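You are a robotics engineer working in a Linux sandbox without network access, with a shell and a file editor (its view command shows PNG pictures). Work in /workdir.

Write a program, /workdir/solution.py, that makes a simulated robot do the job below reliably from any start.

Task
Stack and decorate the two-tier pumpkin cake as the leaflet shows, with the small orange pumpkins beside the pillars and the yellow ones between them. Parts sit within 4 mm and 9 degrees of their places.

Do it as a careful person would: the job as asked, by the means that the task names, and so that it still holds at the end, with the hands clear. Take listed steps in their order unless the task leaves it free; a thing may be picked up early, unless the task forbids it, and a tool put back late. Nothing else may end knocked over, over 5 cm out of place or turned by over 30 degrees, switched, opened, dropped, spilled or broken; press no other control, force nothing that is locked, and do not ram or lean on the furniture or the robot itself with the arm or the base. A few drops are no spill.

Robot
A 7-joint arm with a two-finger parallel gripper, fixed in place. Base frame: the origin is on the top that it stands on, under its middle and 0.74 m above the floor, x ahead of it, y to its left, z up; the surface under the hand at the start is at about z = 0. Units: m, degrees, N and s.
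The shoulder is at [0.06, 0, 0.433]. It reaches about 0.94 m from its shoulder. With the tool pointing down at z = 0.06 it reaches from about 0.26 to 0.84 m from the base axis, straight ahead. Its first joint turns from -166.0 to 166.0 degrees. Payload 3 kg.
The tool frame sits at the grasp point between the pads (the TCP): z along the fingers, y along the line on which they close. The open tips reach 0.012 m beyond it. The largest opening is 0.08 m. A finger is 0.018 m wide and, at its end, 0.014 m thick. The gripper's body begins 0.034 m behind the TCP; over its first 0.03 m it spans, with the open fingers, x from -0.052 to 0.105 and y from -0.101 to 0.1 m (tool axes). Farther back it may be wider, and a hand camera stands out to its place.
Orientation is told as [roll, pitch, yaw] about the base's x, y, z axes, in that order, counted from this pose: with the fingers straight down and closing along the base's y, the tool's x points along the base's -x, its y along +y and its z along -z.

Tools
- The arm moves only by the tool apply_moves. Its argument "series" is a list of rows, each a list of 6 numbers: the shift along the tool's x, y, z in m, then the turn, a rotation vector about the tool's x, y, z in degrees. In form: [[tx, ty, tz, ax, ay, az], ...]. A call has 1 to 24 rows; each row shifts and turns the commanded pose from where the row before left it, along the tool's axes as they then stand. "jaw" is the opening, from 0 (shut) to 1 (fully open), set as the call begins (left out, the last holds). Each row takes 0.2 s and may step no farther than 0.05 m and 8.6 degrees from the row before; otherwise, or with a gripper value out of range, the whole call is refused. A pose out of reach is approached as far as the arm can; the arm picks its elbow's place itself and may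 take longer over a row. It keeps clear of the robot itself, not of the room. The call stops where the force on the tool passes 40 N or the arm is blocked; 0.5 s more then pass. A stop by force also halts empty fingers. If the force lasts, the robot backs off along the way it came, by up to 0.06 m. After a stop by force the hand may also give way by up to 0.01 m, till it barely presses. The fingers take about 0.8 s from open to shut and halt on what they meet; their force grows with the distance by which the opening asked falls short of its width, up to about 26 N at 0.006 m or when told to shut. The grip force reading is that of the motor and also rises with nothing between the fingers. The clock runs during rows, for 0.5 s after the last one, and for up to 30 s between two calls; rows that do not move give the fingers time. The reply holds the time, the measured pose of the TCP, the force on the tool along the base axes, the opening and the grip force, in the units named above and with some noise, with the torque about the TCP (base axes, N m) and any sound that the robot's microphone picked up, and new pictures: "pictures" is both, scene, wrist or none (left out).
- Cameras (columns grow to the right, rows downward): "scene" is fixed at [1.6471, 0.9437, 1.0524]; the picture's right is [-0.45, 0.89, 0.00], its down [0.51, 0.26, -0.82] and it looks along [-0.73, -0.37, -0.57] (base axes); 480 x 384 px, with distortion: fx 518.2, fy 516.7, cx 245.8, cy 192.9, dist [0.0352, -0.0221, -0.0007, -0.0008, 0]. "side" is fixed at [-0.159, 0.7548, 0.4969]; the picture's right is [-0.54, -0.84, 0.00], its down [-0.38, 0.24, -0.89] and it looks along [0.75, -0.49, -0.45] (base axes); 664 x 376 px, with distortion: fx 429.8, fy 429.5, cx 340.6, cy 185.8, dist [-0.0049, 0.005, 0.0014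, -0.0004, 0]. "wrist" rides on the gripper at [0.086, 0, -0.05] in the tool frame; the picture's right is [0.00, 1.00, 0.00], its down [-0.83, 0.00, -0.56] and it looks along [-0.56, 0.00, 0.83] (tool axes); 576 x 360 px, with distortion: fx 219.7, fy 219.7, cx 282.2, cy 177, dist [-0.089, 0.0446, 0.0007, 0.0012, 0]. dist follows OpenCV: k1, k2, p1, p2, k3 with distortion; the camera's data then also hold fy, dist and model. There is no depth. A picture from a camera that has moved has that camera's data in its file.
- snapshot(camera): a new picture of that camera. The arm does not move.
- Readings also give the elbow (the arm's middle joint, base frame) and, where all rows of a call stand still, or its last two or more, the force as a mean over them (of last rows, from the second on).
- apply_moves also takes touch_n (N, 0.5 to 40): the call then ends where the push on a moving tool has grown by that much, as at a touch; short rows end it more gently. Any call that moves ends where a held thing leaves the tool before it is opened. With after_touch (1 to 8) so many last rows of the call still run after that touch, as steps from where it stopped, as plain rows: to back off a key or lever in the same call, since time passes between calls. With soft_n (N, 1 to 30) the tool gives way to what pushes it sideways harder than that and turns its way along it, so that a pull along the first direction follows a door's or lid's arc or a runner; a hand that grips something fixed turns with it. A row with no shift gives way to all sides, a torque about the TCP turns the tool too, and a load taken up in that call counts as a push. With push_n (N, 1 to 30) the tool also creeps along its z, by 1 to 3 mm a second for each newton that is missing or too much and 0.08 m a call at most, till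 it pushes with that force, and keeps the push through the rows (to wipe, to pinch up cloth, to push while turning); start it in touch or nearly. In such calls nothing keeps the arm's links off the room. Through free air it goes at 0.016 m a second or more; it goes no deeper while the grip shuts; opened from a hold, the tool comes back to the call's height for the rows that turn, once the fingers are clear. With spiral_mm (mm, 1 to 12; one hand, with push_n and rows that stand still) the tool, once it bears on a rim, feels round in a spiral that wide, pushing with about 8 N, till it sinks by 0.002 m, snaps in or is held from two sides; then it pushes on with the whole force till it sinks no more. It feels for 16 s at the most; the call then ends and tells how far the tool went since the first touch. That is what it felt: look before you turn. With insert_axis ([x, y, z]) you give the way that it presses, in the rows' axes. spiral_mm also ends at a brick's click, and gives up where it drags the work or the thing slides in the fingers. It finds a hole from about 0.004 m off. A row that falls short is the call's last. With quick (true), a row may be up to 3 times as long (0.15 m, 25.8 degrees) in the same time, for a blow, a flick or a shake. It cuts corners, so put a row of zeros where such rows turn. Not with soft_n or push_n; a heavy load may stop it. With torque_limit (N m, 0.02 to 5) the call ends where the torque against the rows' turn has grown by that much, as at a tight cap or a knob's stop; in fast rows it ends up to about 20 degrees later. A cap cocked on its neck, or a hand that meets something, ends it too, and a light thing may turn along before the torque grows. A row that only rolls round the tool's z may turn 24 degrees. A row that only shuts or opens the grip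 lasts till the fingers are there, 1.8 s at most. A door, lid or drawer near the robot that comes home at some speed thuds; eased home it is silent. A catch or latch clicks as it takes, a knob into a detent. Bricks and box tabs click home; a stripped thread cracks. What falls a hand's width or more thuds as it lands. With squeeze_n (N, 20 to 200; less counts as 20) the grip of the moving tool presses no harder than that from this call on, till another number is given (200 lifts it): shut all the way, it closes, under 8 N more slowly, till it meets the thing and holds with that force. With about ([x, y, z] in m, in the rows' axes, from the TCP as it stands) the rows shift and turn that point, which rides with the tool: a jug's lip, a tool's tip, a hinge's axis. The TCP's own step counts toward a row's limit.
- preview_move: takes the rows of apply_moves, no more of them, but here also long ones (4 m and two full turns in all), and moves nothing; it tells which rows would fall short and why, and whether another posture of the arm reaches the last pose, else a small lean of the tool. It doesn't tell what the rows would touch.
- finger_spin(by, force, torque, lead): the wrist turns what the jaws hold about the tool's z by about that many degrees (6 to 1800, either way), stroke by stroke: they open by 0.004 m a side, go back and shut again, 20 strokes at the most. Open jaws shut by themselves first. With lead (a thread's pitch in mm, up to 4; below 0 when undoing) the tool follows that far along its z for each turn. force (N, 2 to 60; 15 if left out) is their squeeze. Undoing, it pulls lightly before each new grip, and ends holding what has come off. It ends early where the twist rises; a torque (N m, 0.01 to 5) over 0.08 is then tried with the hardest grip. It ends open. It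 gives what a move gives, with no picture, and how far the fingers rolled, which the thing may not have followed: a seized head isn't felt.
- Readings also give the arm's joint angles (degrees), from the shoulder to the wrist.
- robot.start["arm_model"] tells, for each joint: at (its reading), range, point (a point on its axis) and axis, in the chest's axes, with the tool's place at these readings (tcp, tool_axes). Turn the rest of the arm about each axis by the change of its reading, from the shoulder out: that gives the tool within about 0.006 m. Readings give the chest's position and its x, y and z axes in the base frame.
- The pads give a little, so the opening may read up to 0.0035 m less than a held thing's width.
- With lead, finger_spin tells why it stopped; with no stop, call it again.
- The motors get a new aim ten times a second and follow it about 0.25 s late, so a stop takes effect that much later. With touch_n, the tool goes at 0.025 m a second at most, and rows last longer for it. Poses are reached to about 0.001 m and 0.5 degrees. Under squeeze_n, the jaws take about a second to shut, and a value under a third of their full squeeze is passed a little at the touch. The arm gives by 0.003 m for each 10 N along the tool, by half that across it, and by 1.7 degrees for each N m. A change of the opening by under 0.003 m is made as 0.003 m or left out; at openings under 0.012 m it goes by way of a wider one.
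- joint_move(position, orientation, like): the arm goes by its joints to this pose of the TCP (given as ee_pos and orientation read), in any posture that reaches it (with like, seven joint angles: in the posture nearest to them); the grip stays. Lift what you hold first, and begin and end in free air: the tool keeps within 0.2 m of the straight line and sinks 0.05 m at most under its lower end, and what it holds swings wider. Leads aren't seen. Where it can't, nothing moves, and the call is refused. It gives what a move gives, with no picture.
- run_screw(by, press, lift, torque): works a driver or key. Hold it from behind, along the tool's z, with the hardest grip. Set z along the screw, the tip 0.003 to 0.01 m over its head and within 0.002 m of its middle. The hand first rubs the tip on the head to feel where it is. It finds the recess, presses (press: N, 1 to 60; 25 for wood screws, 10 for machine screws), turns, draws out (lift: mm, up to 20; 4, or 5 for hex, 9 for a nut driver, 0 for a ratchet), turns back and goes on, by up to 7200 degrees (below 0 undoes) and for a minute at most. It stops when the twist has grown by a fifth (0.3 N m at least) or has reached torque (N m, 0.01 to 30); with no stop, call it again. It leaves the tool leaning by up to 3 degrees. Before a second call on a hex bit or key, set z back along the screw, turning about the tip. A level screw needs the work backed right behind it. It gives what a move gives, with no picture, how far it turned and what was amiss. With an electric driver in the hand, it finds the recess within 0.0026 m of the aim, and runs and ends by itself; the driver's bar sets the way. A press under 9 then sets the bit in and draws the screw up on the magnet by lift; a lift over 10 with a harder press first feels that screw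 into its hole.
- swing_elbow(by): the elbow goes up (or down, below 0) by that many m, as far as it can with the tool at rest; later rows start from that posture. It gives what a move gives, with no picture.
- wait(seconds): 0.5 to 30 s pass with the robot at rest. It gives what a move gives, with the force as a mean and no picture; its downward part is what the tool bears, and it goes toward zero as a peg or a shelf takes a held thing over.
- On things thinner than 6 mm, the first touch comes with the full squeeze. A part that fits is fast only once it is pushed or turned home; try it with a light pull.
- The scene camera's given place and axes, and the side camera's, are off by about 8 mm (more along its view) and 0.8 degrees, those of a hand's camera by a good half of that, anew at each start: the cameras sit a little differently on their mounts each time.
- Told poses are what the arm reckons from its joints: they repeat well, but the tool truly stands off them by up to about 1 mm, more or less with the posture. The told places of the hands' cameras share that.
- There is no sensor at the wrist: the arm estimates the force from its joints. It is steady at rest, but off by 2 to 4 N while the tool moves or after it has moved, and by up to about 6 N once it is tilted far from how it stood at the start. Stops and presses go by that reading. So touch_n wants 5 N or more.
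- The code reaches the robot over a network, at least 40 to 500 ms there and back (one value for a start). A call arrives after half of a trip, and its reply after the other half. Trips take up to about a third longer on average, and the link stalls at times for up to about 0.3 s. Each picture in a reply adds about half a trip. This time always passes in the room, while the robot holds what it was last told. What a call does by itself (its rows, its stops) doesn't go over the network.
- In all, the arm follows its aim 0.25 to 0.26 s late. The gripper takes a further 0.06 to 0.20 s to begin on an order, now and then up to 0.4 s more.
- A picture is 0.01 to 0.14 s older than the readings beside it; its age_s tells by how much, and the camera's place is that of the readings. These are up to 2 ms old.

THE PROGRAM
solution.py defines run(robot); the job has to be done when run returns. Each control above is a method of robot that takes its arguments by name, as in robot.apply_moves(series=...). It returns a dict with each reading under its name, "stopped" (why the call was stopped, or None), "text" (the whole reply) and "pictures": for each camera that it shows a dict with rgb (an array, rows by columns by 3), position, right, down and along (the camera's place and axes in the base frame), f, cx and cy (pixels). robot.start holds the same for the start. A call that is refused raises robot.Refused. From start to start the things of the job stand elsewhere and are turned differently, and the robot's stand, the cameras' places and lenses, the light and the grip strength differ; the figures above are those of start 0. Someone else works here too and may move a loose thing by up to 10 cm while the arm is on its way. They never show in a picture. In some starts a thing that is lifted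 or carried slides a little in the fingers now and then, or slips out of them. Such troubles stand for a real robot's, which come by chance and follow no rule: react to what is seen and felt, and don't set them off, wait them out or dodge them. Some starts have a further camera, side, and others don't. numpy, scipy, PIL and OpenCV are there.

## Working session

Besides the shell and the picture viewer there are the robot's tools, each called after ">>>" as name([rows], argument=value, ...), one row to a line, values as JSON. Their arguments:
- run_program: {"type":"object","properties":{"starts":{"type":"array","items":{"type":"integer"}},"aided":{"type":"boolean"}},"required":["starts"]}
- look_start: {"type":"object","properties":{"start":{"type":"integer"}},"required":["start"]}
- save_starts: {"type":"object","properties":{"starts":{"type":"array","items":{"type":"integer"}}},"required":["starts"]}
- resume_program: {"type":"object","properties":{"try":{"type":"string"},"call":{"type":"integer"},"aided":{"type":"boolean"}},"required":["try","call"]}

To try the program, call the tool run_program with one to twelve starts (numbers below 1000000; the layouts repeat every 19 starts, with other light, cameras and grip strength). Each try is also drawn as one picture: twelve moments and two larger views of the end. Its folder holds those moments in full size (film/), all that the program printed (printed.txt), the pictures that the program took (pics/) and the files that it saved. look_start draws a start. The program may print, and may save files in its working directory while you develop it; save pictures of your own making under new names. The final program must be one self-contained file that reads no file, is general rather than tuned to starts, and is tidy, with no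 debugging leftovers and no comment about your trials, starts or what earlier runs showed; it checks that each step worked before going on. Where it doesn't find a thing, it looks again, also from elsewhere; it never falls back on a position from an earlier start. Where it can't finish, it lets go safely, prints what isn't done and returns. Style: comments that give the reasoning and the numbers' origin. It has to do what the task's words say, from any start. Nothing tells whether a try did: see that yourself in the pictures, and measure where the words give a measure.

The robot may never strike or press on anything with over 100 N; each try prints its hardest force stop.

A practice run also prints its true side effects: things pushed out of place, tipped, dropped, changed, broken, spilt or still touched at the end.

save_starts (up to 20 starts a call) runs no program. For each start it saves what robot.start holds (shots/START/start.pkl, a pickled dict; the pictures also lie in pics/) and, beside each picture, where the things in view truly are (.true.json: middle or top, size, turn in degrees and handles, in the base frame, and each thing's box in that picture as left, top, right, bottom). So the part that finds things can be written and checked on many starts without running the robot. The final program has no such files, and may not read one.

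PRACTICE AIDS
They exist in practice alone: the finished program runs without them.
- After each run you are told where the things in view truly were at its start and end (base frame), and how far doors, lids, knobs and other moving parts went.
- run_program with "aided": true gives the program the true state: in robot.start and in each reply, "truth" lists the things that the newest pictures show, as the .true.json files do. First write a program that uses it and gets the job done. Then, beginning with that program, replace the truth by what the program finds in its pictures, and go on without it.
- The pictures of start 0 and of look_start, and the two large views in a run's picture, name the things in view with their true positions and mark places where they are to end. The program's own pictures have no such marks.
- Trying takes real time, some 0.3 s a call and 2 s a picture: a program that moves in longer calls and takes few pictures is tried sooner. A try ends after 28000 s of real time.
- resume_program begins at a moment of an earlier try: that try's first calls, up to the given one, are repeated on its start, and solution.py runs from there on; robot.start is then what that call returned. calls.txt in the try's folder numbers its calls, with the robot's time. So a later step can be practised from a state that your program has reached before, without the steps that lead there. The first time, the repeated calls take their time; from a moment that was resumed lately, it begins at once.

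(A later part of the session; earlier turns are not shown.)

```bash
cd /workdir; cat src/p4_job.py
```

```text
# ------------------------------------------------------------------- ways of doing each thing

CAMERA = np.array([0.087, 0.0, -0.05])                                      # in the tool's axes
CAMERA_AXES = np.array([[0, 1, 0], [-0.83, 0, -0.56], [-0.56, 0, 0.83]]).T  # right, down, along
GAZE = 23       # from the fingers to the middle of the picture's part above them

# A held part's lower end and its axis, in the tool's axes, and the opening that it was taken with.
Grip = namedtuple('Grip', 'kind tip axis opening')


def part_balls(grip):
    kind = grip.kind
    if kind in RODS:
        stations = [(h, kind.radius) for h in np.linspace(kind.radius, kind.top - kind.foot - kind.radius, 12)]
    else:
        stations = [(0.002, 0.002), (0.01, 0.002), ((kind.holder + kind.top) / 2 - kind.foot, kind.radius)]
    return np.array([[*(grip.tip + h * grip.axis), r] for h, r in stations])


def finger_balls(opening):
    """Each finger with its mount, a little enlarged: what has to be left out of a picture."""
    finger = np.vstack([FINGER, [[x, y, -0.046, 0.003] for x in (-0.009, 0.009) for y in (0.014, 0.03)]])
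    finger = finger + [0, opening / 2, 0, 0.0015]
    return [finger, finger * [1, -1, 1, 1]]


def sight_balls(target, camera=CAMERA, first=0.02):
    """Points on the line from `target` to the camera, which must not be hidden."""
    way = camera - target
    lengths = np.arange(first, np.linalg.norm(way), 0.01)
    return np.c_[target + lengths[:, None] * unit(way), np.zeros(len(lengths))]


def way_out(R):
    """Straight up; backward along the fingers where they lie nearly level under something."""
    return UP if R[2, 2] < -0.8 else -R[:, 2]


class Table:
    """Where the things are, as last seen."""

    def __init__(self):
        self.cake = self.leaflet = None
        self.board = None       # the tier board: its pedestal, and the azimuth of the pillars' end
        self.tier = None        # the small tier's middle while it stands on the pedestal
        self.patches = []       # the two blue boards, as points
        self.waiting = []       # (kind, place) of the parts in their holders
        self.holders = []       # (kind, place) of the emptied holders
        self.filled = set()     # the PLACES that are done
        self.stacked = []       # (radius, top) of the small tier and of what stands on it

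    def hole(self, place):
        if place.ring:
            return self.cake.hole(place)
        return at_height(self.cake.middle, self.stacked[(LARGE, STICK).index(place.kind)][1])

    def drums(self):
        """The cake so far."""
        drums = [(*self.cake.middle[:2], CAKE_RADIUS, 0, CAKE_TOP)]
        drums += [(*self.hole(p)[:2], p.kind.radius, 0, seated_top(p.kind, CAKE_TOP)) for p in self.filled if p.ring]
        if self.stacked:
            drums.append((*self.cake.middle[:2], PLATE_RADIUS, 0, PILLAR_TOP + PLATE_THICKNESS))
        return drums + [(*self.cake.middle[:2], radius, 0, top) for radius, top in self.stacked]

    def top(self, hole):
        """What that hole is in."""
        return Obstacles([drum for drum in self.drums() if drum[4] == hole[2]])

    def obstacles(self, skip=None, sink=None, floor=BOARD_TOP, more=()):
        """`skip`: a spot whose things are left out. `sink`: the height of a top that a part goes into."""
        drums = [*more] + [(*p[:2], kind.radius, 0, kind.top) for kind, p in self.waiting]
        drums += [(*p[:2], 0.012 if kind is PILLAR else 0.009, 0, kind.holder) for kind, p in self.holders]
        if self.board:
            drums.append((*self.board.middle[:2], PEDESTAL_RADIUS, 0, PEDESTAL_TOP))
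        if self.tier is not None:
            drums += [(*self.tier[:2], PLATE_RADIUS, 0, PEDESTAL_TOP + PLATE_THICKNESS),
                      (*self.tier[:2], TIER_RADIUS, 0, PEDESTAL_TOP + TIER_HEIGHT)]
        drums = [d for d in drums if skip is None or apart(d, skip) > 0.02]
        if self.cake:
            drums += [(*d[:4], d[4] - 0.03 * (d[4] == sink)) for d in self.drums()]
        if not self.leaflet:
            return Obstacles(drums, floor=LEAFLET_TOP)
        foot, level = self.leaflet.middle, turned('z', self.leaflet.yaw)
        axes, half = level @ turned('y', LEAFLET_LEAN), np.array([0.03, *LEAFLET_SIZE / 2])
        room = [(foot + level @ [behind + 1, 0, z + 1], level, np.ones(3)) for behind, z in (SHELF, WALL)]
        return Obstacles(drums, [(foot + axes @ (half * [1, 0, 1]), axes, half)], floor, room)


def view_ways(points, distance, slants, balls, earlier=(), toward=None):
    """Poses that show the points above the fingers, looking at one of the `slants` from straight down.

    Those from farther away are for where the hand has no room.
    """
    for (rank, slant), yaw, farther in itertools.product(enumerate(slants), range(0, 360, 15), (0, 0.3, 0.6)):
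        R = leaning(yaw, slant - GAZE)
        camera = points.mean(axis=0) - distance * (1 + farther) * leaning(yaw, slant)[:, 2]
        right, down, ahead = ((points - camera) @ R @ CAMERA_AXES).T
        outside = (np.abs(right) > 1.15 * ahead) | (down < -0.75 * ahead) | (down > 0.27 * ahead)
        again = sum(np.linalg.norm(camera - c) < 0.3 * distance for c in earlier)
        astray = 0.0 if toward is None else abs(wrap(yaw - toward)) / 60
        yield Way(3 * outside.mean() + 0.1 * rank + again + astray + 12 * farther, [(camera - R @ CAMERA, R)], [balls])


def taking(grip, grasp, R, rise, cost, sight=()):
    """Look from 6 cm back, slide in along the fingers, lift by `rise`, and leave."""
    spread, holding = hand_balls(grip.opening), np.vstack([hand_balls(2 * grip.kind.radius), part_balls(grip)])
    lifted = grasp + rise * UP
    poses = [grasp - 0.06 * R[:, 2], grasp - 0.025 * R[:, 2], grasp, lifted, lifted + 0.05 * way_out(R)]
    return Way(cost, [(p, R) for p in poses], [np.vstack([spread, *sight]), spread, spread, holding, holding], grip)


def pick_ways(kind, spot):
    """Out of its holder."""
    for (rank, lean), yaw in itertools.product(enumerate(kind.leans), range(0, 360, 15 if kind is not STICK else 6)):
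        R = leaning(yaw, lean)
        grasp = at_height(spot, kind.grip) - kind.short * R[:, 2]
        grip = Grip(kind, R.T @ (at_height(spot, kind.foot) - grasp), R.T @ UP, kind.opening)
        sight = sight_balls(R.T @ (at_height(spot, kind.top) - grasp) + [0, 0, 0.06])
        yield taking(grip, grasp, R, kind.holder - kind.foot + 0.002, 0.1 * rank, sight)


def lean_of(axis):
    """The hand's lean at which a part with that axis (tool axes) stands upright."""
    return np.degrees(np.arctan2(-axis[0], -axis[2]))


def fallen_ways(kind, tip, axis):
    """At best the jaws close across its axis, and the hand then has to lean little at the cake.

    Where there is no room for that, a rod is taken nearer to its middle and a pumpkin askew.
    """
    length, narrow = kind.top - kind.foot, 2 * kind.radius + 0.01
    if kind in RODS:
        holds = itertools.product([(tip, axis), (tip + length * axis, -axis)], length * np.array([0, 0.18, 0.36]), [0])
    else:
        holds = itertools.product([(tip, axis)], [0], range(-75, 76, 15))
    for ((tip, axis), lower, skew), turn, lean, short, opening in itertools.product(
            holds, (0, 180), range(-42, 43, 6), (0.0, 0.003, 0.006, 0.009), (kind.opening, narrow)):
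        R = leaning(azimuth_of(axis) + turn + skew, lean)
        grasp = tip + (kind.grip - kind.foot - lower) * axis - short * R[:, 2]
        grip = Grip(kind, R.T @ (tip - grasp), R.T @ axis, opening)
        cost = abs(lean_of(grip.axis) + 15) / 30 + short / 0.004 + (opening == narrow) + lower / 0.01
        if (part_balls(grip) @ [0, 0, 1, -1]).min() > -0.033:       # clear of the gripper's body
            yield taking(grip, grasp, R, 0.02, cost + (4 + abs(skew) / 30) * bool(skew))


def laying_ways(grip, table):
    """Pairs of ways, roomy spots first: to lay the held part on a board, and to take it from its top end again."""
    spots, things = np.vstack(table.patches), table.obstacles(floor=-1.0)
    inside = [spot for spot in spots if (np.linalg.norm(spots - spot, axis=1) < 0.05).sum() > 17]
    part, hand = part_balls(grip), hand_balls(grip.opening)

    def depth(balls, lean):
        return (balls[:, 3] - balls[:, :3] @ leaning(0, lean)[2]).max()

    def upset(lean):
        """Degrees off its resting tilt, and mm that it drops as the hand meets the board first."""
        tilt = np.degrees(np.arccos(leaning(0, lean)[2] @ grip.axis))
        drop = max(0.0, depth(hand, lean) - depth(part, lean))
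        return abs(tilt - (90 if grip.kind in RODS else RESTING_TILTS[0])) + 2000 * drop + abs(lean) / 5

    lean = min(range(-45, 46), key=upset)
    inside.sort(key=lambda spot: -sum(things.gap(np.array([[*spot[:2], z, 0]])) for z in (BOARD_TOP, 0.1)))
    for spot, yaw in itertools.product(inside, range(0, 360, 20)):
        R = leaning(yaw, lean)
        grasp = at_height(spot, BOARD_TOP + 0.002 + max(depth(part, lean), depth(hand, lean)))
        again = at_height(grasp + R @ (grip.tip + (grip.kind.grip - grip.kind.foot) * grip.axis), BOARD_TOP + 0.016)
        yield (taking(grip, grasp, R, 0.01, 0.0),
               Way(0.0, [(again + z * UP, leaning(azimuth_of(R @ grip.axis), -24)) for z in (0.05, 0)], [hand] * 2))


def upright(grip, yaw):
    """The tool's axes with which the held part stands upright."""
    R = leaning(yaw, lean_of(grip.axis))
    return Rotation.align_vectors([UP], [R @ grip.axis])[0].as_matrix() @ R


# A hole catches a tip from 2 mm off; a ring of tries that far apart covers 4 mm.
NEAR_MISSES = np.array([np.zeros(3)] + [0.0025 * heading(angle) for angle in (0, 180, 60, 240, 120, 300)])


def sinking(grip, over, R, top):
    """How deep the part is pushed in from the pose `over`. The fit is loose, so it settles the rest by itself.

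    The hand stays 2.5 mm off the drum `top`, and the part 3.5 mm off the bottom of its hole.
    """
    return min(grip.kind.sunk - 0.0035, top.gap(posed(hand_balls(grip.kind.opening), over, R)) - 0.0025)


def set_ways(grip, hole, top):
    """Look from a little way out, come over the hole, sink the part by half at least, open."""
    kind = grip.kind
    holding, spread = np.vstack([hand_balls(2 * kind.radius), part_balls(grip)]), hand_balls(kind.opening - 0.004)
    for yaw in range(0, 360, 10):
        R = upright(grip, yaw)
        over = hole - R @ grip.tip
        depth = sinking(grip, over, R, top)
        look = over + 0.008 * UP + (0.03 * UP if kind is PILLAR else -0.05 * R[:, 2])   # the part mustn't hide the hole
        poses = [look, over + 0.008 * UP, over - depth * UP]
        balls = [np.vstack([holding, sight_balls(R.T @ (hole - look))]), holding, spread]
        if depth > kind.sunk / 2:
            yield Way(1 - depth / kind.sunk, [(p, R) for p in poses], balls, yaw)


# The small tier is wider than the jaws open and its plate is too thin to carry it in a pinch, so it
# is taken as a sandwich: one finger under the plate, the other on the icing. The hand is 0.2 m tall
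# this way round and can only get under the plate pitched by 29 degrees; the lower finger then tips
# the tier on its pedestal. Each stage is (distance of the lower pad's heel from the pedestal's axis,
# its height, the hand's pitch). The tip stops 3 mm short of the pedestal, and the last stage is such
# that the tier lies parallel to the fingers when the upper pad arrives, else that pad levers it out.
HEEL = np.array([0.0, -FULL_OPENING / 2, -0.005])
SCOOP = [(0.097, 0.066, 36), (0.077, 0.0505, 34), (0.065, 0.0495, 31), (0.056, 0.0495, 29),
         (0.050, 0.0515, 27.5), (0.0495, 0.058, 22), (0.047, 0.060, 19.5)]
LIFT = [(0.006, 18), (0.012, 17), (0.03, 14), (0.13, 14)]       # (rise, pitch) with the tier in the grip
# The upper pad only gets wholly onto the icing if the tier overhangs toward the hand. Its pegs
# stand 11 mm off the pedestal, so this much is free.
OVERHANG = 0.008
# The cake pushes back with 0.6 N for each mm under 53 mm and dents from 7 N on; with less than
# 2.5 N the tier's weight levers it out of the grip. This width gives 3 to 4 N.
SANDWICH, SANDWICH_FORCE, SPONGE_STIFFNESS = 0.0475, 3.2, 600.0
JAW_GIVE = 0.006        # how far the jaws stay short of their order at the full squeeze

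# The tier in that grip, in the tool's axes: the middle of its underside and its axis, and the
# hand's azimuth from a peg.
HeldTier = namedtuple('HeldTier', 'middle axis offset')
WELL_HELD = HeldTier(np.array([0.0, -TIER_HEIGHT / 2, 0.041]), np.array([0.0, 1.0, 0.0]), 60.0)


def tier_balls(held):
    """The plate's rim, the circle of the pegs' tips and the cake."""
    forward = unit(np.cross([1, 0, 0], held.axis))
    rim = circle(1, 0, 24) @ [np.cross(held.axis, forward), forward, held.axis]
    return np.vstack([np.c_[held.middle + radius * rim + rise * held.axis, np.full(len(rim), ball)]
                      for radius, rise, ball in ((0.064, 0.002, 0.004), (0.042, -0.006, 0.006), (0.03, 0.034, 0.018))])


def heel_pose(middle, azimuth, reach, height, pitch):
    """The pose of the open hand whose lower pad's heel is `reach` from the axis through `middle`."""
    R = sideways(azimuth, pitch)
    return at_height(middle + reach * heading(azimuth), height) - R @ HEEL, R


def scoop_poses(middle, azimuth):
    """From above, under the plate, and up again."""
    poses = [heel_pose(middle, azimuth, *stage) for stage in SCOOP]
    lifted = [(poses[-1][0] + rise * UP, sideways(azimuth, pitch)) for rise, pitch in LIFT]
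    return [(poses[0][0] + 0.1 * UP, poses[0][1])] + poses + lifted


PUSH_OPENING = 0.016


def push_ways(middle, goal):
    """Two finger tips, a little apart so that it doesn't turn, slide the tier by its upper edge.

    The hand leans over the tier, as its far side is out of the upright hand's reach. Where the
    wrist is at its end, the hand may stand askew by less than the angle of friction (19 degrees).
    """
    ahead = unit(at_height(goal - middle, 0))
    for lean, flip, skew in itertools.product((12, 20, 24, 28, 34), (0, 1), (0, 8, -8, 16, -16)):
        facing = azimuth_of(ahead) + skew
        R = leaning(facing + 180 * flip, (2 * flip - 1) * lean)
        flank = 0.0083 * np.sign(R[2, 0]) * R[:, 0]     # half a finger's width, less what the gap swallows
        end = at_height(goal - TIER_RADIUS * heading(facing), PEDESTAL_TOP + TIER_HEIGHT) + flank
        behind = end - (apart(goal, middle) + 0.009) * ahead
        poses = [behind + 0.05 * UP, behind, end, end - 0.008 * ahead, behind + 0.05 * UP]
        yield Way(lean / 40 + abs(skew) / 20, [(p, R) for p in poses], [HAND] * len(poses))


# The tier comes down tilted, far peg first, as the hand has to pitch by this much to pass the pumpkins.
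SEATING_PITCH = 19.5
# (rise, shift toward the hand) of that peg's root over its pillar's mouth; it comes down on its own slant.
LOWER = [(0.06, 0.0), (0.016, -0.004), (0.009, -0.003), (0.003, -0.001)]
# Opened, the lower finger lets the near pegs down into their pillars. Its heel follows the plate's
# arc, so as not to drag it: (shift outward, height, pitch). Then it leaves between plate and pumpkin.
SINK = [(0.001, 0.143, 23.5), (0.0015, 0.136, 27.5), (0.002, 0.129, 30.5), (0.003, 0.1235, 33)]
LEAVE = [(0.06, 0.1235, 27), (0.085, 0.1245, 22), (0.12, 0.137, 22), (0.15, 0.2, 22)]


def stack_poses(held, cake, pillar):
    """`pillar`: the azimuth of the one that takes the far peg."""
    far = wrap(held.offset - 180, 120) + 180
    toward = np.array([np.sin(np.radians(far)), 0, -np.cos(np.radians(far))])
    peg = held.middle + PILLAR_RING * unit(toward - (toward @ held.axis) * held.axis)
    R, out = sideways(pillar + far, SEATING_PITCH), heading(pillar + far)
    seated = at_height(cake.middle + PILLAR_RING * heading(pillar), PILLAR_TOP) - R @ peg
    poses = [(seated + rise * UP + shift * out, R) for rise, shift in LOWER]
    heel = poses[-1][0] + R @ HEEL
    axis = heel - (heel - cake.middle) @ out * out
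    return (poses + [heel_pose(heel, pillar + far, *stage) for stage in SINK]
            + [heel_pose(axis, pillar + far, *stage) for stage in LEAVE])


def carry_poses(first, last, height):
    """Stops between two poses, close enough for straight moves to keep the tier level."""
    start = azimuth_of(-first[1][:, 2])
    turn = wrap(azimuth_of(-last[1][:, 2]) - start)
    return [(at_height(first[0] + share * (last[0] - first[0]), height), sideways(start + share * turn, LIFT[-1][1]))
            for share in np.linspace(0, 1, int(abs(turn) / 25) + 3)]


Journey = namedtuple('Journey', 'azimuth offset pillar height')


def tier_ways(board, cake):
    """The whole journey at once, as the wrist must not flip on it.

    The pegs can't be seen; they lie 60 and 180 degrees from the board's long axis. Midway between
    two of them the tier tips straight; from nearer to one it tends to roll off sideways.
    """
    spread, holding = hand_balls(FULL_OPENING), np.vstack([hand_balls(SANDWICH), tier_balls(WELL_HELD)])
    upper = HAND[HAND[:, 1] > -0.05]    # at the pillars, the lower end passes the cake alike from all sides
    for side, off in itertools.product((0, 120, 240), (0, -3, 3, -6, 6, -9, 9, -12, 12, -16, 16, -20, 20)):
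        azimuth, held = board.yaw + side + off, WELL_HELD._replace(offset=60 + off)
        taking = scoop_poses(board.middle, azimuth)
        for pillar, height in itertools.product(cake.yaw + np.array([0, 120, 240]), (0.24, 0.3)):
            seating = stack_poses(held, cake, pillar)
            carry = carry_poses(taking[-1], seating[0], height)
            balls = ([spread] * (1 + len(SCOOP)) + [holding] * (len(LIFT) + len(carry) + 1)
                     + [upper] * (len(seating) - 1))
            yield Way(abs(off) / 5 + height, taking + carry + seating, balls, Journey(azimuth, held.offset, pillar, height))
```

```bash
cd /workdir; cat src/p0_kit.py src/p2_plan.py; cat dev/w.py dev/debug.py dev/drop.py
```

```text
# ----------------------------------------------------------------------------------- the kit

BOARD_TOP = 0.012
CAKE_TOP, CAKE_RADIUS = 0.078, 0.103                  # the large tier, with its piped edge
GOLD_TOP, GOLD_RADIUS = 0.004, 0.122                  # the card under it
PILLAR_RING, PUMPKIN_RING = 0.045, 0.081              # the circles that its holes lie on
PILLAR_HOLE, PICK_HOLE, PILLAR_MOUTH, STICK_HOLE = 0.0082, 0.0029, 0.005, 0.0045    # radii
PILLAR_TOP = 0.127
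PEDESTAL_TOP, PEDESTAL_RADIUS = 0.052, 0.03
PLATE_RADIUS, PLATE_THICKNESS, PEG_LENGTH = 0.068, 0.004, 0.012
TIER_RADIUS, TIER_HEIGHT = 0.047, 0.054               # the small tier, from the plate's underside
TIER_TOP = PILLAR_TOP + TIER_HEIGHT
SPONGE_HEIGHTS = (0.013, 0.024, 0.026, 0.028, 0.030, 0.042, 0.044)
CREAM_EDGES = ((0.016, 1), (0.0214, -1), (0.0333, 1), (0.0387, -1))     # height; +1: the cream is above
TIER_BOARD = ((-0.115, -0.1), (0.185, 0.1))           # corners, from the pedestal, x toward the pillars
LEAFLET_SIZE, LEAFLET_LEAN, LEAFLET_TOP = np.array([0.42, 0.308]), 30.5, 0.27    # the tallest thing
# Behind the leaflet's lower edge: the front and the underside of a wall shelf, and the wall.
SHELF, WALL = (0.17, 0.68), (0.33, 0.0)

# A part that stands upright in a holder and goes upright into a hole. foot, top, holder (its rim)
# and grip (the TCP) are heights while it is in the holder; `sunk` is how deep it goes into its hole.
# The grip is deep, with pad to spare if the part slides in it. Leans: pillars
# stand at the edge of the reach, so the fingers point outward; for pumpkins the hand leans away
# from the pillars and the camera looks down on the hole; the stick stands close under the robot's
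# plate and is taken almost from the side, with the pads' front half (`short`).
Kind = namedtuple('Kind', 'name radius foot top holder grip short sunk opening leans')
PILLAR = Kind('pillar', 0.008, 0.012, 0.127, 0.027, 0.113, 0.0, 0.066, 0.036, (15, 25, 35))
ORANGE = Kind('orange pumpkin', 0.0125, 0.014, 0.058, 0.034, 0.046, 0.0, 0.020, 0.040, (-15, -22))
YELLOW = ORANGE._replace(name='yellow pumpkin')
LARGE = Kind('large pumpkin', 0.022, 0.014, 0.068, 0.034, 0.052, 0.0, 0.020, 0.060, (-15, -25, -35))
STICK = Kind('cinnamon stick', 0.004, 0.012, 0.052, 0.027, 0.041, 0.004, 0.014, 0.020, (-40, -48, -55, -62))
RODS = (PILLAR, STICK)              # alike at both ends
HOLES = {PILLAR: PILLAR_HOLE, ORANGE: PICK_HOLE, YELLOW: PICK_HOLE, LARGE: PICK_HOLE, STICK: STICK_HOLE}
RESTING_TILTS = (66, 90, 136)       # a fallen pumpkin lies on its pick, its flank or its stem

# A hole in the large tier: the part that it takes, its circle and its azimuth from a pillar's hole.
Place = namedtuple('Place', 'kind ring angle')
PLACES = [Place(kind, ring, angle + offset)
          for kind, ring, offset in ((PILLAR, PILLAR_RING, 0), (ORANGE, PUMPKIN_RING, 0), (YELLOW, PUMPKIN_RING, 60))
          for angle in (0, 120, 240)]
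TOPPINGS = [Place(LARGE, 0, 0), Place(STICK, 0, 0)]     # on the small tier, one in the other

Pose = namedtuple('Pose', 'middle yaw')


def seated_top(kind, height):
    """The height of a part's top when it stands in a hole whose rim is at `height`."""
    return height - kind.sunk + kind.top - kind.foot


class Disc(Pose):
    """The large tier; yaw is the azimuth of a pillar's hole."""

    def hole(self, place):
        return at_height(self.middle + place.ring * heading(self.yaw + place.angle), CAKE_TOP)


# ---------------------------------------------------------------------------- keeping clear

def shell(low, high, radius=0.0, pitch=0.012):
    """Balls (x, y, z, radius) over the faces of a box."""
    ticks = [np.linspace(a, b, int(np.ceil((b - a) / pitch)) + 1) for a, b in zip(low, high)]
    grid = np.stack(np.meshgrid(*ticks), axis=-1).reshape(-1, 3)
    grid = grid[(np.isclose(grid, low) | np.isclose(grid, high)).any(axis=1)]
    return np.c_[grid, np.full(len(grid), radius)]


# The hand in the tool's axes, from the robot's data and its pictures.
HAND = np.vstack([
    shell([-0.012, -0.092, -0.094], [0.012, 0.092, -0.046], 0.010, 0.016),      # body, front
    shell([-0.020, -0.092, -0.094], [0.020, 0.092, -0.070], 0.011, 0.020),      # body, back
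    shell([-0.048, -0.016, -0.075], [-0.030, 0.016, -0.039], 0.004, 0.018),     # box opposite the camera
    shell([0.030, -0.004, -0.076], [0.074, 0.004, -0.054], 0.005),              # camera's bracket
    shell([0.076, -0.013, -0.078], [0.104, 0.013, -0.042], 0.004, 0.014),       # camera
    [[0, 0, z, 0.047] for z in (-0.125, -0.15, -0.18, -0.21, -0.245)],          # flange and wrist
    [[-0.035, -0.035, -0.127, 0.026], [-0.05, -0.05, -0.125, 0.026]],           # the wrist's bump
    [[0, y, -0.112, 0.012] for y in (0.05, 0.07, 0.09)]])                       # cable
FINGER = np.vstack([shell([-0.008, 0.001, -0.006], [0.008, 0.013, 0.011], 0.001, 0.006),
                    shell([-0.0085, 0.009, -0.018], [0.0085, 0.017, -0.012], 0.002, 0.009),
                    shell([-0.0085, 0.012, -0.034], [0.0085, 0.024, -0.025], 0.002, 0.009)])

# The black plate that carries the robot overhangs the table; its post stands at the back left.
STAND = (np.array([-0.022, 0.0475, 0.0845]), np.eye(3), np.array([0.168, 0.1675, 0.0155]))
STAND_POST = (-0.15, 0.17, 0.04, 0.0, 1.0)


def hand_balls(opening):
    finger = FINGER + [0, opening / 2, 0, 0]
    return np.vstack([HAND, finger, finger * [1, -1, 1, 1]])


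def posed(balls, p, R):
    return np.c_[balls[:, :3] @ R.T + p, balls[:, 3]]


def forearm_balls(points, axes):
    """The wrist joints, the plate along the forearm's side, the forearm and the elbow."""
    wrist, along, side = points[4], axes[4], axes[5]
    elbow = points[3] + (wrist - points[3]) @ axes[3] * axes[3]
    balls = [(0, 0, 0.055), (0, 0.04, 0.056), (0, 0.078, 0.055), (0.05, 0.09, 0.04), (0.1, 0.08, 0.04),
             (0.15, 0.06, 0.045), (0.19, 0.02, 0.06), (0.24, 0, 0.06), (0.3, 0, 0.06)]
    return np.array([[*(wrist - back * along + out * side), r] for back, out, r in balls]
                    + [[*(wrist + 0.045 * unit(points[6] - wrist)), 0.055]]
                    + [[*(elbow + out * axes[3]), 0.065] for out in (-0.05, 0.05)])


class Obstacles:
    """Upright drums (x, y, radius, bottom, top) and boxes (middle, axes, half sizes) over a floor.

    The boxes of the `room` only rule out postures: the arm may start right beside them.
    """

    def __init__(self, drums=(), boxes=(), floor=0.0, room=()):
        self.drums = np.array([STAND_POST, *drums], float)
        self.boxes, self.floor, self.room = [STAND, *boxes], floor, list(room)

    def gap(self, balls, with_room=False):
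        x, y, z, r = balls.T[:, :, None]
        cx, cy, radius, bottom, top = self.drums.T
        side, above = np.hypot(x - cx, y - cy) - radius, np.maximum(z - top, bottom - z)
        gaps = [(np.hypot(side.clip(0), above.clip(0)) + np.maximum(side, above).clip(None, 0) - r).min(),
                (z - r).min() - self.floor]
        for middle, axes, half in self.boxes + self.room * with_room:
            out = np.abs((balls[:, :3] - middle) @ axes) - half
            gaps.append((np.linalg.norm(out.clip(0), axis=1) + out.max(axis=1).clip(None, 0) - r[:, 0]).min())
        return min(gaps)


# One way of doing something: the tool's poses on it and the balls that ride with the tool at each.
Way = namedtuple('Way', 'cost poses balls note q', defaults=(None, None))


class Planner:
    """Chooses among ways by their room to spare, and finds joint paths between them."""

    AMPLE = 0.012       # more room than this is no better: places are known to a few mm

    def __init__(self, arm):
        self.arm, self.kin = arm, Kinematics(arm.robot.start)

    def sound(self, q):
        """The room behind the robot is unseen, so the elbow stays over the base or ahead of it."""
        return q is not None and self.kin.margin(q) > 4 and q[1] > -10 and abs(q[2]) < 35

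    def posture(self, p, R, seed=None):
        for start in self.kin.seeds(p, R) if seed is None else [seed]:
            q = self.kin.inverse(p, R, start)
            if self.sound(q):
                return q
        return None

    def arm_gap(self, q, obstacles):
        return obstacles.gap(forearm_balls(*self.kin.forward(q)[2:]), with_room=True)

    def best(self, ways, obstacles, least=0.001):
        """The cheapest way in reach, with its first posture; None if there is none."""
        ranked = []
        for way in ways:
            gap = self.AMPLE
            for (p, R), balls in zip(way.poses, way.balls):
                gap = min(gap, obstacles.gap(posed(balls, p, R)))
                if gap < least:
                    break
            else:
                ranked.append(way._replace(cost=way.cost + 2 * (1 - gap / self.AMPLE) ** 2))
        best = None
        for way in sorted(ranked, key=lambda w: w.cost):
            if best and way.cost >= best.cost:
                break
            postures = []
            for p, R in way.poses:
                q = self.posture(p, R, postures[-1] if postures else None)
                if q is None or self.arm_gap(q, obstacles) < least + 0.003:
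                    break
                postures.append(q)
            else:
                cramped = max(0.0, 1 - min(map(self.kin.margin, postures)) / 20)
                room = min(self.arm_gap(q, obstacles) for q in postures)
                cost = (way.cost + 0.5 * cramped ** 2 + 2 * max(0.0, 1 - room / (2 * self.AMPLE)) ** 2
                        + np.abs(postures[0] - self.arm.q).max() / 1500 + abs(postures[0][2]) / 150
                        + max(0.0, 20 - min(abs(q[5]) for q in postures)) / 100)
                if not best or cost < best.cost:
                    best = way._replace(cost=cost, q=postures[0])
        return best

    def gap_at(self, q, balls, obstacles):
        p, R, points, axes = self.kin.forward(q)
        return obstacles.gap(np.vstack([posed(balls, p, R), forearm_balls(points, axes)]))

    def leg_is_free(self, qa, qb, balls, obstacles):
        """Joints move evenly; 20 mm of room is asked for, or nearly as much as the ends have."""
        need = min(0.02, min(self.gap_at(q, balls, obstacles) for q in (qa, qb)) - 0.002)
        steps = np.linspace(qa, qb, int(np.abs(qb - qa).max() / 3) + 6)
        return all(self.gap_at(q, balls, obstacles) >= need for q in steps[1:-1])

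    def route(self, p, R, q, balls, obstacles):
        """Stops on the way to a pose: direct if free, else over ever higher points above both ends.

        Last of all it also goes by a pose high over the table, where the wrist has room to turn.
        """
        arm = self.arm

        def raised(place, tool, posture, z):
            outward = heading(azimuth_of(place))
            for shift in [out * outward for out in (0.0, 0.05, 0.1, -0.05)] + [-0.12 * tool[:, 2]]:
                via = at_height(place + shift, z)
                lifted = self.posture(via, tool, posture) if z > place[2] + 0.01 else None
                if (lifted is not None and self.gap_at(lifted, balls, obstacles) > 0.015
                        and self.leg_is_free(posture, lifted, balls, obstacles)):
                    return [(via, tool, lifted)]
            return []

        aloft = np.array([(arm.q[0] + q[0]) / 2, 10, 0, 100, 0, 70, (arm.q[6] + q[6]) / 2])
        top = max(arm.p[2], p[2])
        for between in ([], [(*self.kin.forward(aloft)[:2], aloft)]):
            for z in (0.0, top, top + 0.04, top + 0.08, top + 0.13, top + 0.19):
                stops = raised(arm.p, arm.R, arm.q, z) + between + raised(p, R, q, z) + [(p, R, q)]
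                postures = [arm.q] + [stop[2] for stop in stops]
                if all(self.leg_is_free(a, b, balls, obstacles) for a, b in zip(postures, postures[1:])):
                    return stops
        raise Trouble('no free path for the arm')

    def swing(self, p, R, q, splits=2):
        """A joint move that the robot refuses as too wide is made in halves."""
        try:
            return self.arm.swing(p, R, q)
        except self.arm.robot.Refused as refusal:
            if not splits:
                raise Trouble(f'the arm refused a move ({refusal})')
        half = (self.arm.q + q) / 2
        return self.swing(*self.kin.forward(half)[:2], half, splits - 1) or self.swing(p, R, q, splits - 1)

    def travel(self, way, obstacles, balls=None):
        """Goes to the way's first pose; returns why it was stopped, or None."""
        balls = way.balls[0] if balls is None else balls
        for p, R, q in self.route(*way.poses[0], way.q, balls, obstacles):
            stopped = self.swing(p, R, q)
            if stopped:
                return stopped
        return None

import sys; sys.path.insert(0,'/workdir/dev')
from lib import *
from lay import things
class Rb: pass
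def world(s,done=True):
    t=things(s); rb=Rb(); rb.start=start(s); arm=Arm(rb); pl=Planner(arm); w=Table()
    C=t.get('large cake tier',[dict(centre=[0.474,-0.184,0],yaw=135)])[0]; cy=C['yaw']-180
    w.cake=Disc(at_height(C['centre'],0),wrap(cy+30)); T=t['small cake tier'][0]; w.tier=at_height(T['centre'],0); w.board=Pose(w.tier,wrap(T['yaw']-90))
    for n,k in (('cake pillar',PILLAR),('small sugar pumpkin',ORANGE)): w.holders+=[(k,at_height(u['centre'],0)) for u in t[n]]
    for n,k in (('large sugar pumpkin',LARGE),('cinnamon stick',STICK)): w.waiting+=[(k,at_height(u['centre'],0)) for u in t[n]]
    w.filled=set(PLACES)
    L=t.get('cake leaflet',[dict(centre=w.cake.middle+0.28*heading(cy-90),yaw=cy+180)])[0]; yaw=L['yaw']+90
    w.leaflet=Pose(at_height(L['centre'],0)-0.101*heading(yaw),yaw)
    return w,pl
def state(f,s):
    rb=Rb(); rb.start=start(s); pl=Planner(Arm(rb)); d=eval(open(f).read(),dict(globals(),array=np.array)); w=Table(); vars(w).update(d['table']); return w,pl
def why(ob,balls):
    best=(9,)
    for i in range(len(ob.drums)):
        o=Obstacles(floor=-9); o.drums=ob.drums[i:i+1]; o.boxes=[]; g=o.gap(balls)
        if g<best[0]: best=(g,'r%.0f'%(ob.drums[i][2]*1e3),o)
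    for i in range(len(ob.boxes)):
        o=Obstacles(floor=-9); o.boxes=ob.boxes[i:i+1]; g=o.gap(balls)
        if g<best[0]: best=(g,'box',o)
    g=(balls[:,2]-balls[:,3]).min()-ob.floor
    return '%3.0f%-4s'%(best[0]*1e3,best[1])+'f%3.0f'%(g*1e3)


# ---- development wrapper (not part of the final program)
import pickle, sys, time, traceback, warnings
np.set_printoptions(suppress=True, precision=1, linewidth=200)
QUIET = False; _log = open('log.txt', 'w'); _all = open('all.txt', 'w'); _S = dict(n=0, calls=0, job=None, truth={})
def L(*a):
    j = _S['job']; print('%5.0f c%d' % (j.arm.reply['clock'], _S['calls']), *a, file=_log, flush=True)
class _Counted:
    def __init__(s, r): s._r = r; s.start = r.start; s.Refused = r.Refused
    def __getattr__(s, n):
        f = getattr(s._r, n)
        def g(**k):
            r = f(**k); _S['calls'] += 1
            if n != 'snapshot': print(_S['calls'], n[:5], len(k.get('series', [])), 'jaw %.4f' % (k['jaw'] * .08) if 'jaw' in k else '', r['clock'], r['ee_pos'], r['orientation'], r['contact_force'], r['grip_width'], r['grip_force'], (r.get('stopped') or '')[:40], file=_all, flush=True)
            if r.get('stopped'): L('   STOP', n, r['stopped'][:70], r.get('contact_force'))
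            for key in ('sound', 'sounds'):
                if r.get(key): L('   SOUND', r[key])
            return r
        return g
_pic = Arm.picture
def _picture(self):
    pic = _pic(self); f = sys._getframe(1); names = []
    while f: names.append(f.f_code.co_name); f = f.f_back
    tag = [n for n in names if n not in ('view', 'look_at', 'w', '<genexpr>', '<lambda>', '<listcomp>')][0].replace('_', '')
    j = _S['job']; d = dict(pic); del d['rgb']
    d.update(ee_pos=self.p, R=self.R, truth=self.reply.get('truth'), w=self.width, tag=tag, mount=j.mount, png=cv2.imencode('.png', pic['rgb'])[1],
             held=j.held and ((j.held.kind.name, j.held.tip, j.held.axis) if isinstance(j.held, Grip) else tuple(j.held)))
    pickle.dump(d, open(f"s{_S['n']:03d}_{tag}.pkl", 'wb')); _S['n'] += 1; _S['now'] = d['truth'] or []
    for t in _S['now']:
        if t['name'] in ('large cake tier', 'cake leaflet', 'tier board', 'decoration board', 'small cake tier'):
            o = _S['truth'].get(t['name']); _S['truth'][t['name']] = t
            if o and t['name'] != 'small cake tier' and (np.abs(np.array(o['centre']) - t['centre']).max() > 0.0015 or abs(wrap(o['yaw'] - t['yaw'])) > 1.5):
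                L('   CHANGE', t['name'], o['centre'], o['yaw'], '->', t['centre'], t['yaw'])
    return pic
Arm.picture = _picture
_NM = {'pillar': 'cake pillar', 'orange pumpkin': 'small sugar pumpkin', 'yellow pumpkin': 'small sugar pumpkin', 'large pumpkin': 'large sugar pumpkin', 'cinnamon stick': 'cinnamon stick'}
def _near(kind, p):
    c = [t for t in _S.get('now', []) if t['name'] == _NM[kind.name]]
    return min(c, key=lambda t: np.linalg.norm(np.array(t['centre']) - p)) if c else None
def _inhand(j):
    g = j.held; k = g.kind; m = j.arm.p + j.arm.R @ (g.tip + g.axis * (k.top - k.foot) / 2); t = _near(k, m)
    return t and (j.arm.R.T @ (t['centre'] - m) * 1e3, t['tilt'])
def _lying(k, f):
    m = f.tip + f.axis * (k.top - k.foot) / 2; t = _near(k, m)
    return t and (m * 1e3, 'err', (t['centre'] - m) * 1e3, 'tilt', round(np.degrees(np.arccos(f.axis[2]))), t['tilt'], 'share', round(f.share, 2))
def _tier(j):
    t = _S['truth'].get('small cake tier'); return t and (t['centre'], t['yaw'], t['tilt'])
def _placed(j, r, place):
    h = j.table.cake.hole(place) if place.ring else at_height(j.table.cake.middle, 0.2); t = _near(place.kind, h)
    return t and ((t['centre'] - h)[:2] * 1e3, t['foot_top_z'], t['tilt'])
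_after = dict(
    glance=lambda j, r: (j.table.cake, j.table.leaflet), overview=lambda j, r: (j.table.cake.middle * 1e3, j.table.leaflet.middle * 1e3, [len(p) for p in j.table.patches]),
    calibrate=lambda j, r: (j.mount * 1e3, j.table.cake.middle * 1e3, round(j.table.cake.yaw, 1)), locate_cake=lambda j, r: (j.table.cake.middle * 1e3, round(j.table.cake.yaw, 1)),
    look_at_boards=lambda j, r: ([k.name for k in j.missing()], len(j.table.waiting), j.table.tier is not None, 'pics', _S['n']),
    pick=lambda j, r, k: (k.name, j.arm.width, np.round(j.arm.q)), come_over=lambda j, r, p: (_inhand(j), 'slid', (j.held.tip - j.origin.note.tip) * 1e3, (j.held.axis - j.origin.note.axis) * 57.3), enters=lambda j, r, *a: r or None or 'MISS',
    find_fallen=lambda j, r, k: (k.name, _lying(k, r[0])), pick_up=lambda j, r, k: (j.arm.width, round(lean_of(j.held.axis)), j.held.tip * 1e3), confirm=lambda j, r, p: '', check_holder=lambda j, r: j.lost_at is None, add_part=lambda j, r, p: True, survey=lambda j, r: True,
    set_in=_placed, measure_tier=lambda j, r: ((j.table.tier - j.table.board.middle) * 1e3, round(j.table.board.yaw, 1), _tier(j)),
    sight_held_tier=lambda j, r: (j.held.middle * 1e3, j.held.axis * 57.3, round(j.held.offset), j.arm.width, j.arm.squeeze, _tier(j), np.round(j.arm.q)),
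    sandwich_force=lambda j, r: (j.sandwich, j.arm.width, round(r, 1)), return_tier=lambda j, r: '', stack_tier=lambda j, r: _tier(j), put_back=lambda j, r: '', back_off=lambda j, r: '')
def _wrap(name, after):
    f = getattr(Job, name)
    def w(self, *a, **k):
        try: r = f(self, *a, **k)
        except Exception as e:
            if not getattr(e, 'told', 0):
                e.told = 1; L('TROUBLE in', name, e, 'pic', _S['n'] - 1); QUIET or print("TROUBLE", name, str(e)[:60])
                if not isinstance(e, Trouble): print('EXCEPTION'); L(traceback.format_exc())
            raise
        try: s = after(self, r, *a)
        except Exception as e: s = repr(e)
        if s is not True or name == 'check_holder': L(name, *(s if isinstance(s, tuple) else [s]))
        return r
    setattr(Job, name, w)
for _n, _a in _after.items():
    if hasattr(Job, _n): _wrap(_n, _a)
def run(robot):
    _S['job'] = job = Job(_Counted(robot)); t0 = time.process_time()
    job.run(); L('END cpu %.0f' % (time.process_time() - t0))
for _n in ('PILLAR', 'ORANGE', 'YELLOW', 'LARGE', 'STICK'): _S[globals()[_n].name] = _n
Kind.__repr__ = lambda k: _S[k.name]
def _save(name):
    f = getattr(Job, name)
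    def w(self, *a):
        with np.printoptions(precision=7, threshold=99999, suppress=True):
            open(f"state{_S['calls']:03d}_{name}.txt", 'w').write(repr(dict(table=vars(self.table), mount=self.mount, calibrated=self.calibrated, held=self.held, origin=self.origin and self.origin._replace(balls=[np.array([[0, 0, 0, 0.]])] * 5), lost_at=self.lost_at, strength=self.strength)))
        return f(self, *a)
    setattr(Job, name, w)
for _n in ('add_part', 'stack_tier', 'take_tier', 'set_in', 'survey', 'sight_held_tier'): _save(_n)
def restore(robot, text):
    _S['job'] = job = Job(_Counted(robot)); s = eval(text, dict(globals(), array=np.array))
    vars(job.table).update(s.pop('table')); vars(job).update(s); return job
def tr(robot, name='small cake tier'):
    for c in ('wrist', 'scene'):
        o = [t for t in robot.snapshot(camera=c)['truth'] if t['name'] == name]
        if o: return o[0]
_pick = Job.pick; _S['dropped'] = 0; _S['want'] = False
def _dpick(job, kind):
    _pick(job, kind)
    if not _S['want']: return
    _S['want'] = False; arm = job.arm; a = arm.p; b = job.table.cake.middle; rng = _S['rng']
    share = rng.uniform(0.1, 0.6) if rng.random() < 0.8 else rng.uniform(0.6, 0.8)
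    p = at_height(a + share * (b - a), max(a[2], 0.13 + 0.09 * (kind is PILLAR) + 0.08 * (kind in (LARGE, STICK))) + rng.uniform(0, 0.02))
    if p[1] > 0.33: p[1] = 0.33
    R = turned('z', rng.uniform(-20, 20)) @ arm.R @ turned('y', 12 * (kind is PILLAR))
    q = job.planner.posture(p, R, arm.q)
    if LOW: arm.move(arm.p + rng.uniform(-0.02, 0.0) * UP + rng.uniform(0.002, 0.004) * heading(rng.uniform(0, 360)), arm.R)
    elif q is not None: job.travel(Way(0, [(p, R)], None, q=q))
    arm.jaws(kind.opening); arm.jaws(0.0); L('DROP', kind.name, arm.p * 1e3); job.check_hold()
Job.pick = _dpick
def run(robot):
    _S['job'] = job = Job(_Counted(robot)); _S['rng'] = np.random.default_rng(int(robot.start['ee_pos'][0] * 1e4) + SEED)
    job.glance(); fails = 0
    for place in PLACES + TOPPINGS:
        _S['want'] = place.kind.name[0] in WHICH
        if place.kind is LARGE:
            if fails: break
            job.attempt(job.stack_tier)
        try: job.attempt(job.add_part, place); L('DONE', place.kind.name)
        except Trouble as e:
            L('GAVE UP', place.kind.name, e); print('GAVE UP', place.kind.name)
            try: job.get_clear(True)
            except Trouble: job.held = None; job.arm.jaws(0.06)
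            job.lost_at = None; fails += 1
            if fails > 1: break
```

```bash
cd /workdir; cat dev/lg.sh; sh dev/lg.sh 186 | cut -c1-170 | head -90; ls runs/186_start9 | grep state; ls runs/186_start3 | grep state
```

```text
cd /workdir/runs; for d in $1_*; do echo "== $d"; grep -v "back_off\|overview \|locate_cake \|look_at_boards \|calibrate \|glance \| pick \|add_part the .* not in the fingers" $d/log.txt | sed 's/array(//g; s/np.float64//g; s/  */ /g; s/stopped in //; s/the force on the tool changed by as much as was aske/TOUCH/' | cut -d' ' -f2- | cut -c1-140; done
== 186_start3
46 c24 come_over ([1.1, 1.2, 0.1]), 1) slid [-2. -1.3 0.2] [0. 0. 0.]
66 c40 set_in [ 0.3 -1.2] [0.012, 0.127] 0
66 c40 DONE pillar
80 c50 come_over ([ 1.1, 0.3, -0.6]), 0) slid [-0.6 -0.6 0.1] [0. 0. 0.]
100 c66 set_in [ 0.4 -1.7] [0.012, 0.127] 0
100 c66 DONE pillar
117 c78 come_over ([ 1.2, 1.2, -0.7]), 0) slid [ 0.1 -0.9 -0.1] [0. 0. 0.]
135 c92 set_in [ 1.3 -1.7] [0.012, 0.127] 0
135 c92 DONE pillar
152 c103 DROP orange pumpkin [243. 380.3 108.2]
154 c105 check_holder False
172 c113 find_fallen orange pumpkin ([134.6, 455.5, 9.9]), 'err', [ 0.4, -1.5, 0.1]), 'tilt', 66, 66, 'share', (0.94))
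213 c127 put_back 
213 c127 TROUBLE in pick_up the orange pumpkin could not be taken the right way round pic 21
213 c127 check_holder False
231 c135 find_fallen orange pumpkin ([137.7, 459.6, 10.2]), 'err', [ 0.3, -1.6, -0.2]), 'tilt', 67, 66, 'share', (0.92))
271 c149 put_back 
271 c149 TROUBLE in pick_up the orange pumpkin could not be taken the right way round pic 25
271 c149 check_holder False
290 c157 find_fallen orange pumpkin ([138. , 460.5, 9.8]), 'err', [-0. , -1.5, 0.2]), 'tilt', 67, 66, 'share', (0.94))
329 c171 put_back 
329 c171 TROUBLE in pick_up the orange pumpkin could not be taken the right way round pic 29
329 c171 check_holder False
348 c179 find_fallen orange pumpkin ([138.6, 461.3, 9.9]), 'err', [ 0.4, -1.3, 0.1]), 'tilt', 66, 66, 'share', (0.93))
387 c193 put_back 
387 c193 TROUBLE in pick_up the orange pumpkin could not be taken the right way round pic 33
387 c193 check_holder False
406 c201 find_fallen orange pumpkin ([139.1, 462.2, 9.7]), 'err', [ 0.9, -1.2, 0.3]), 'tilt', 66, 66, 'share', (0.92))
445 c215 put_back 
445 c215 TROUBLE in pick_up the orange pumpkin could not be taken the right way round pic 37
445 c215 check_holder False
464 c223 find_fallen orange pumpkin ([139.6, 463.4, 9.7]), 'err', [ 0.4, -1.4, 0.3]), 'tilt', 67, 66, 'share', (0.94))
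500 c237 put_back 
500 c237 TROUBLE in pick_up the orange pumpkin could not be taken the right way round pic 41
500 c237 GAVE UP orange pumpkin the orange pumpkin could not be taken the right way round
514 c248 DROP orange pumpkin [117. 359.9 97.7]
516 c250 check_holder True
530 c260 come_over ([ 0.5, -1.1, -0.2]), 1) slid [ 0.4 0.8 -0.8] [0. 0. 0.]
548 c276 set_in [ 0.2 -1.7] [0.058, 0.102] 0
548 c276 DONE orange pumpkin
563 c288 DROP orange pumpkin [191.8 303.9 111. ]
566 c290 check_holder False
584 c298 find_fallen orange pumpkin ([304.4, 366.7, 17. ]), 'err', [ 0.6, -1.7, 0. ]), 'tilt', 136, 136, 'share', (0.88))
584 c298 TROUBLE in pick_up there is no free way to the fallen orange pumpkin pic 52
697 c344 check_holder False
714 c352 find_fallen orange pumpkin ([304.5, 366.7, 17.2]), 'err', [ 0.5, -1.7, -0.2]), 'tilt', 136, 136, 'share', (0.92))
714 c352 TROUBLE in pick_up there is no free way to the fallen orange pumpkin pic 78
785 c376 check_holder False
803 c384 find_fallen orange pumpkin ([140.1, 464.5, 9.9]), 'err', [ 0.9, -1.5, 0.1]), 'tilt', 66, 66, 'share', (0.94))
841 c398 put_back 
841 c398 TROUBLE in pick_up the orange pumpkin could not be taken the right way round pic 93
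841 c398 GAVE UP orange pumpkin the orange pumpkin could not be taken the right way round
== 186_start9
47 c24 come_over ([-0.6, 0.3, 0.1]), 0) slid [ 1.4 -0.5 0.1] [0. 0. 0.]
67 c40 set_in [ 0.5 -0.5] [0.012, 0.127] 0
67 c40 DONE pillar
84 c50 come_over ([ 0.1, 0.9, -0.2]), 0) slid [ 0.4 -0.7 0.5] [0. 0. 0.]
104 c66 set_in [-0.2 -0.2] [0.012, 0.127] 0
104 c66 DONE pillar
120 c76 come_over ([-0.4, -0.2, -0.7]), 0) slid [ 0.9 -0.3 0.3] [0. 0. 0.]
141 c92 set_in [-0.5 -0.3] [0.012, 0.127] 0
141 c92 DONE pillar
159 c103 DROP orange pumpkin [417.1 75.5 100.9]
161 c105 check_holder False
170 c111 TROUBLE in find_fallen there is no free way to look from pic 20
231 c143 come_over ([ 0.2, -0.3, 0. ]), 0) slid [ 1. 0.2 -0.3] [0. 0. 0.]
248 c157 set_in [0.3 0.4] [0.058, 0.102] 0
248 c157 DONE orange pumpkin
267 c170 DROP orange pumpkin [325.1 71.4 109. ]
271 c172 check_holder False
271 c172 TROUBLE in find_fallen there is no free way to look from pic 35
358 c212 check_holder False
358 c212 TROUBLE in find_fallen there is no free way to look from pic 55
399 c232 check_holder False
399 c232 TROUBLE in find_fallen there is no free way to look from pic 65
399 c232 GAVE UP orange pumpkin there is no free way to look from
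408 c236 TROUBLE in find_fallen there is no free way to look from pic 67
452 c256 check_holder False
452 c256 TROUBLE in find_fallen there is no free way to look from pic 77
496 c276 check_holder False
496 c276 TROUBLE in find_fallen there is no free way to look from pic 87
540 c296 check_holder False
540 c296 TROUBLE in find_fallen there is no free way to look from pic 97
540 c296 GAVE UP orange pumpkin there is no free way to look from
state000_survey.txt
state014_add_part.txt
state022_set_in.txt
state040_add_part.txt
state048_set_in.txt
state066_add_part.txt
state074_set_in.txt
state092_add_part.txt
state103_add_part.txt
state111_survey.txt
state131_add_part.txt
state139_set_in.txt
state157_add_part.txt
state170_add_part.txt
state172_survey.txt
state192_add_part.txt
state192_survey.txt
state212_add_part.txt
state212_survey.txt
state232_add_part.txt
state236_survey.txt
state256_add_part.txt
state256_survey.txt
state276_add_part.txt
state276_survey.txt
state296_add_part.txt
state000_survey.txt
state014_add_part.txt
state022_set_in.txt
state040_add_part.txt
state048_set_in.txt
state066_add_part.txt
state074_set_in.txt
state092_add_part.txt
state103_add_part.txt
state127_add_part.txt
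state149_add_part.txt
state171_add_part.txt
state193_add_part.txt
state215_add_part.txt
state237_add_part.txt
state248_add_part.txt
state258_set_in.txt
state276_add_part.txt
state288_add_part.txt
state298_survey.txt
state318_add_part.txt
state321_survey.txt
state341_add_part.txt
state344_add_part.txt
state352_survey.txt
state372_add_part.txt
state376_add_part.txt
```

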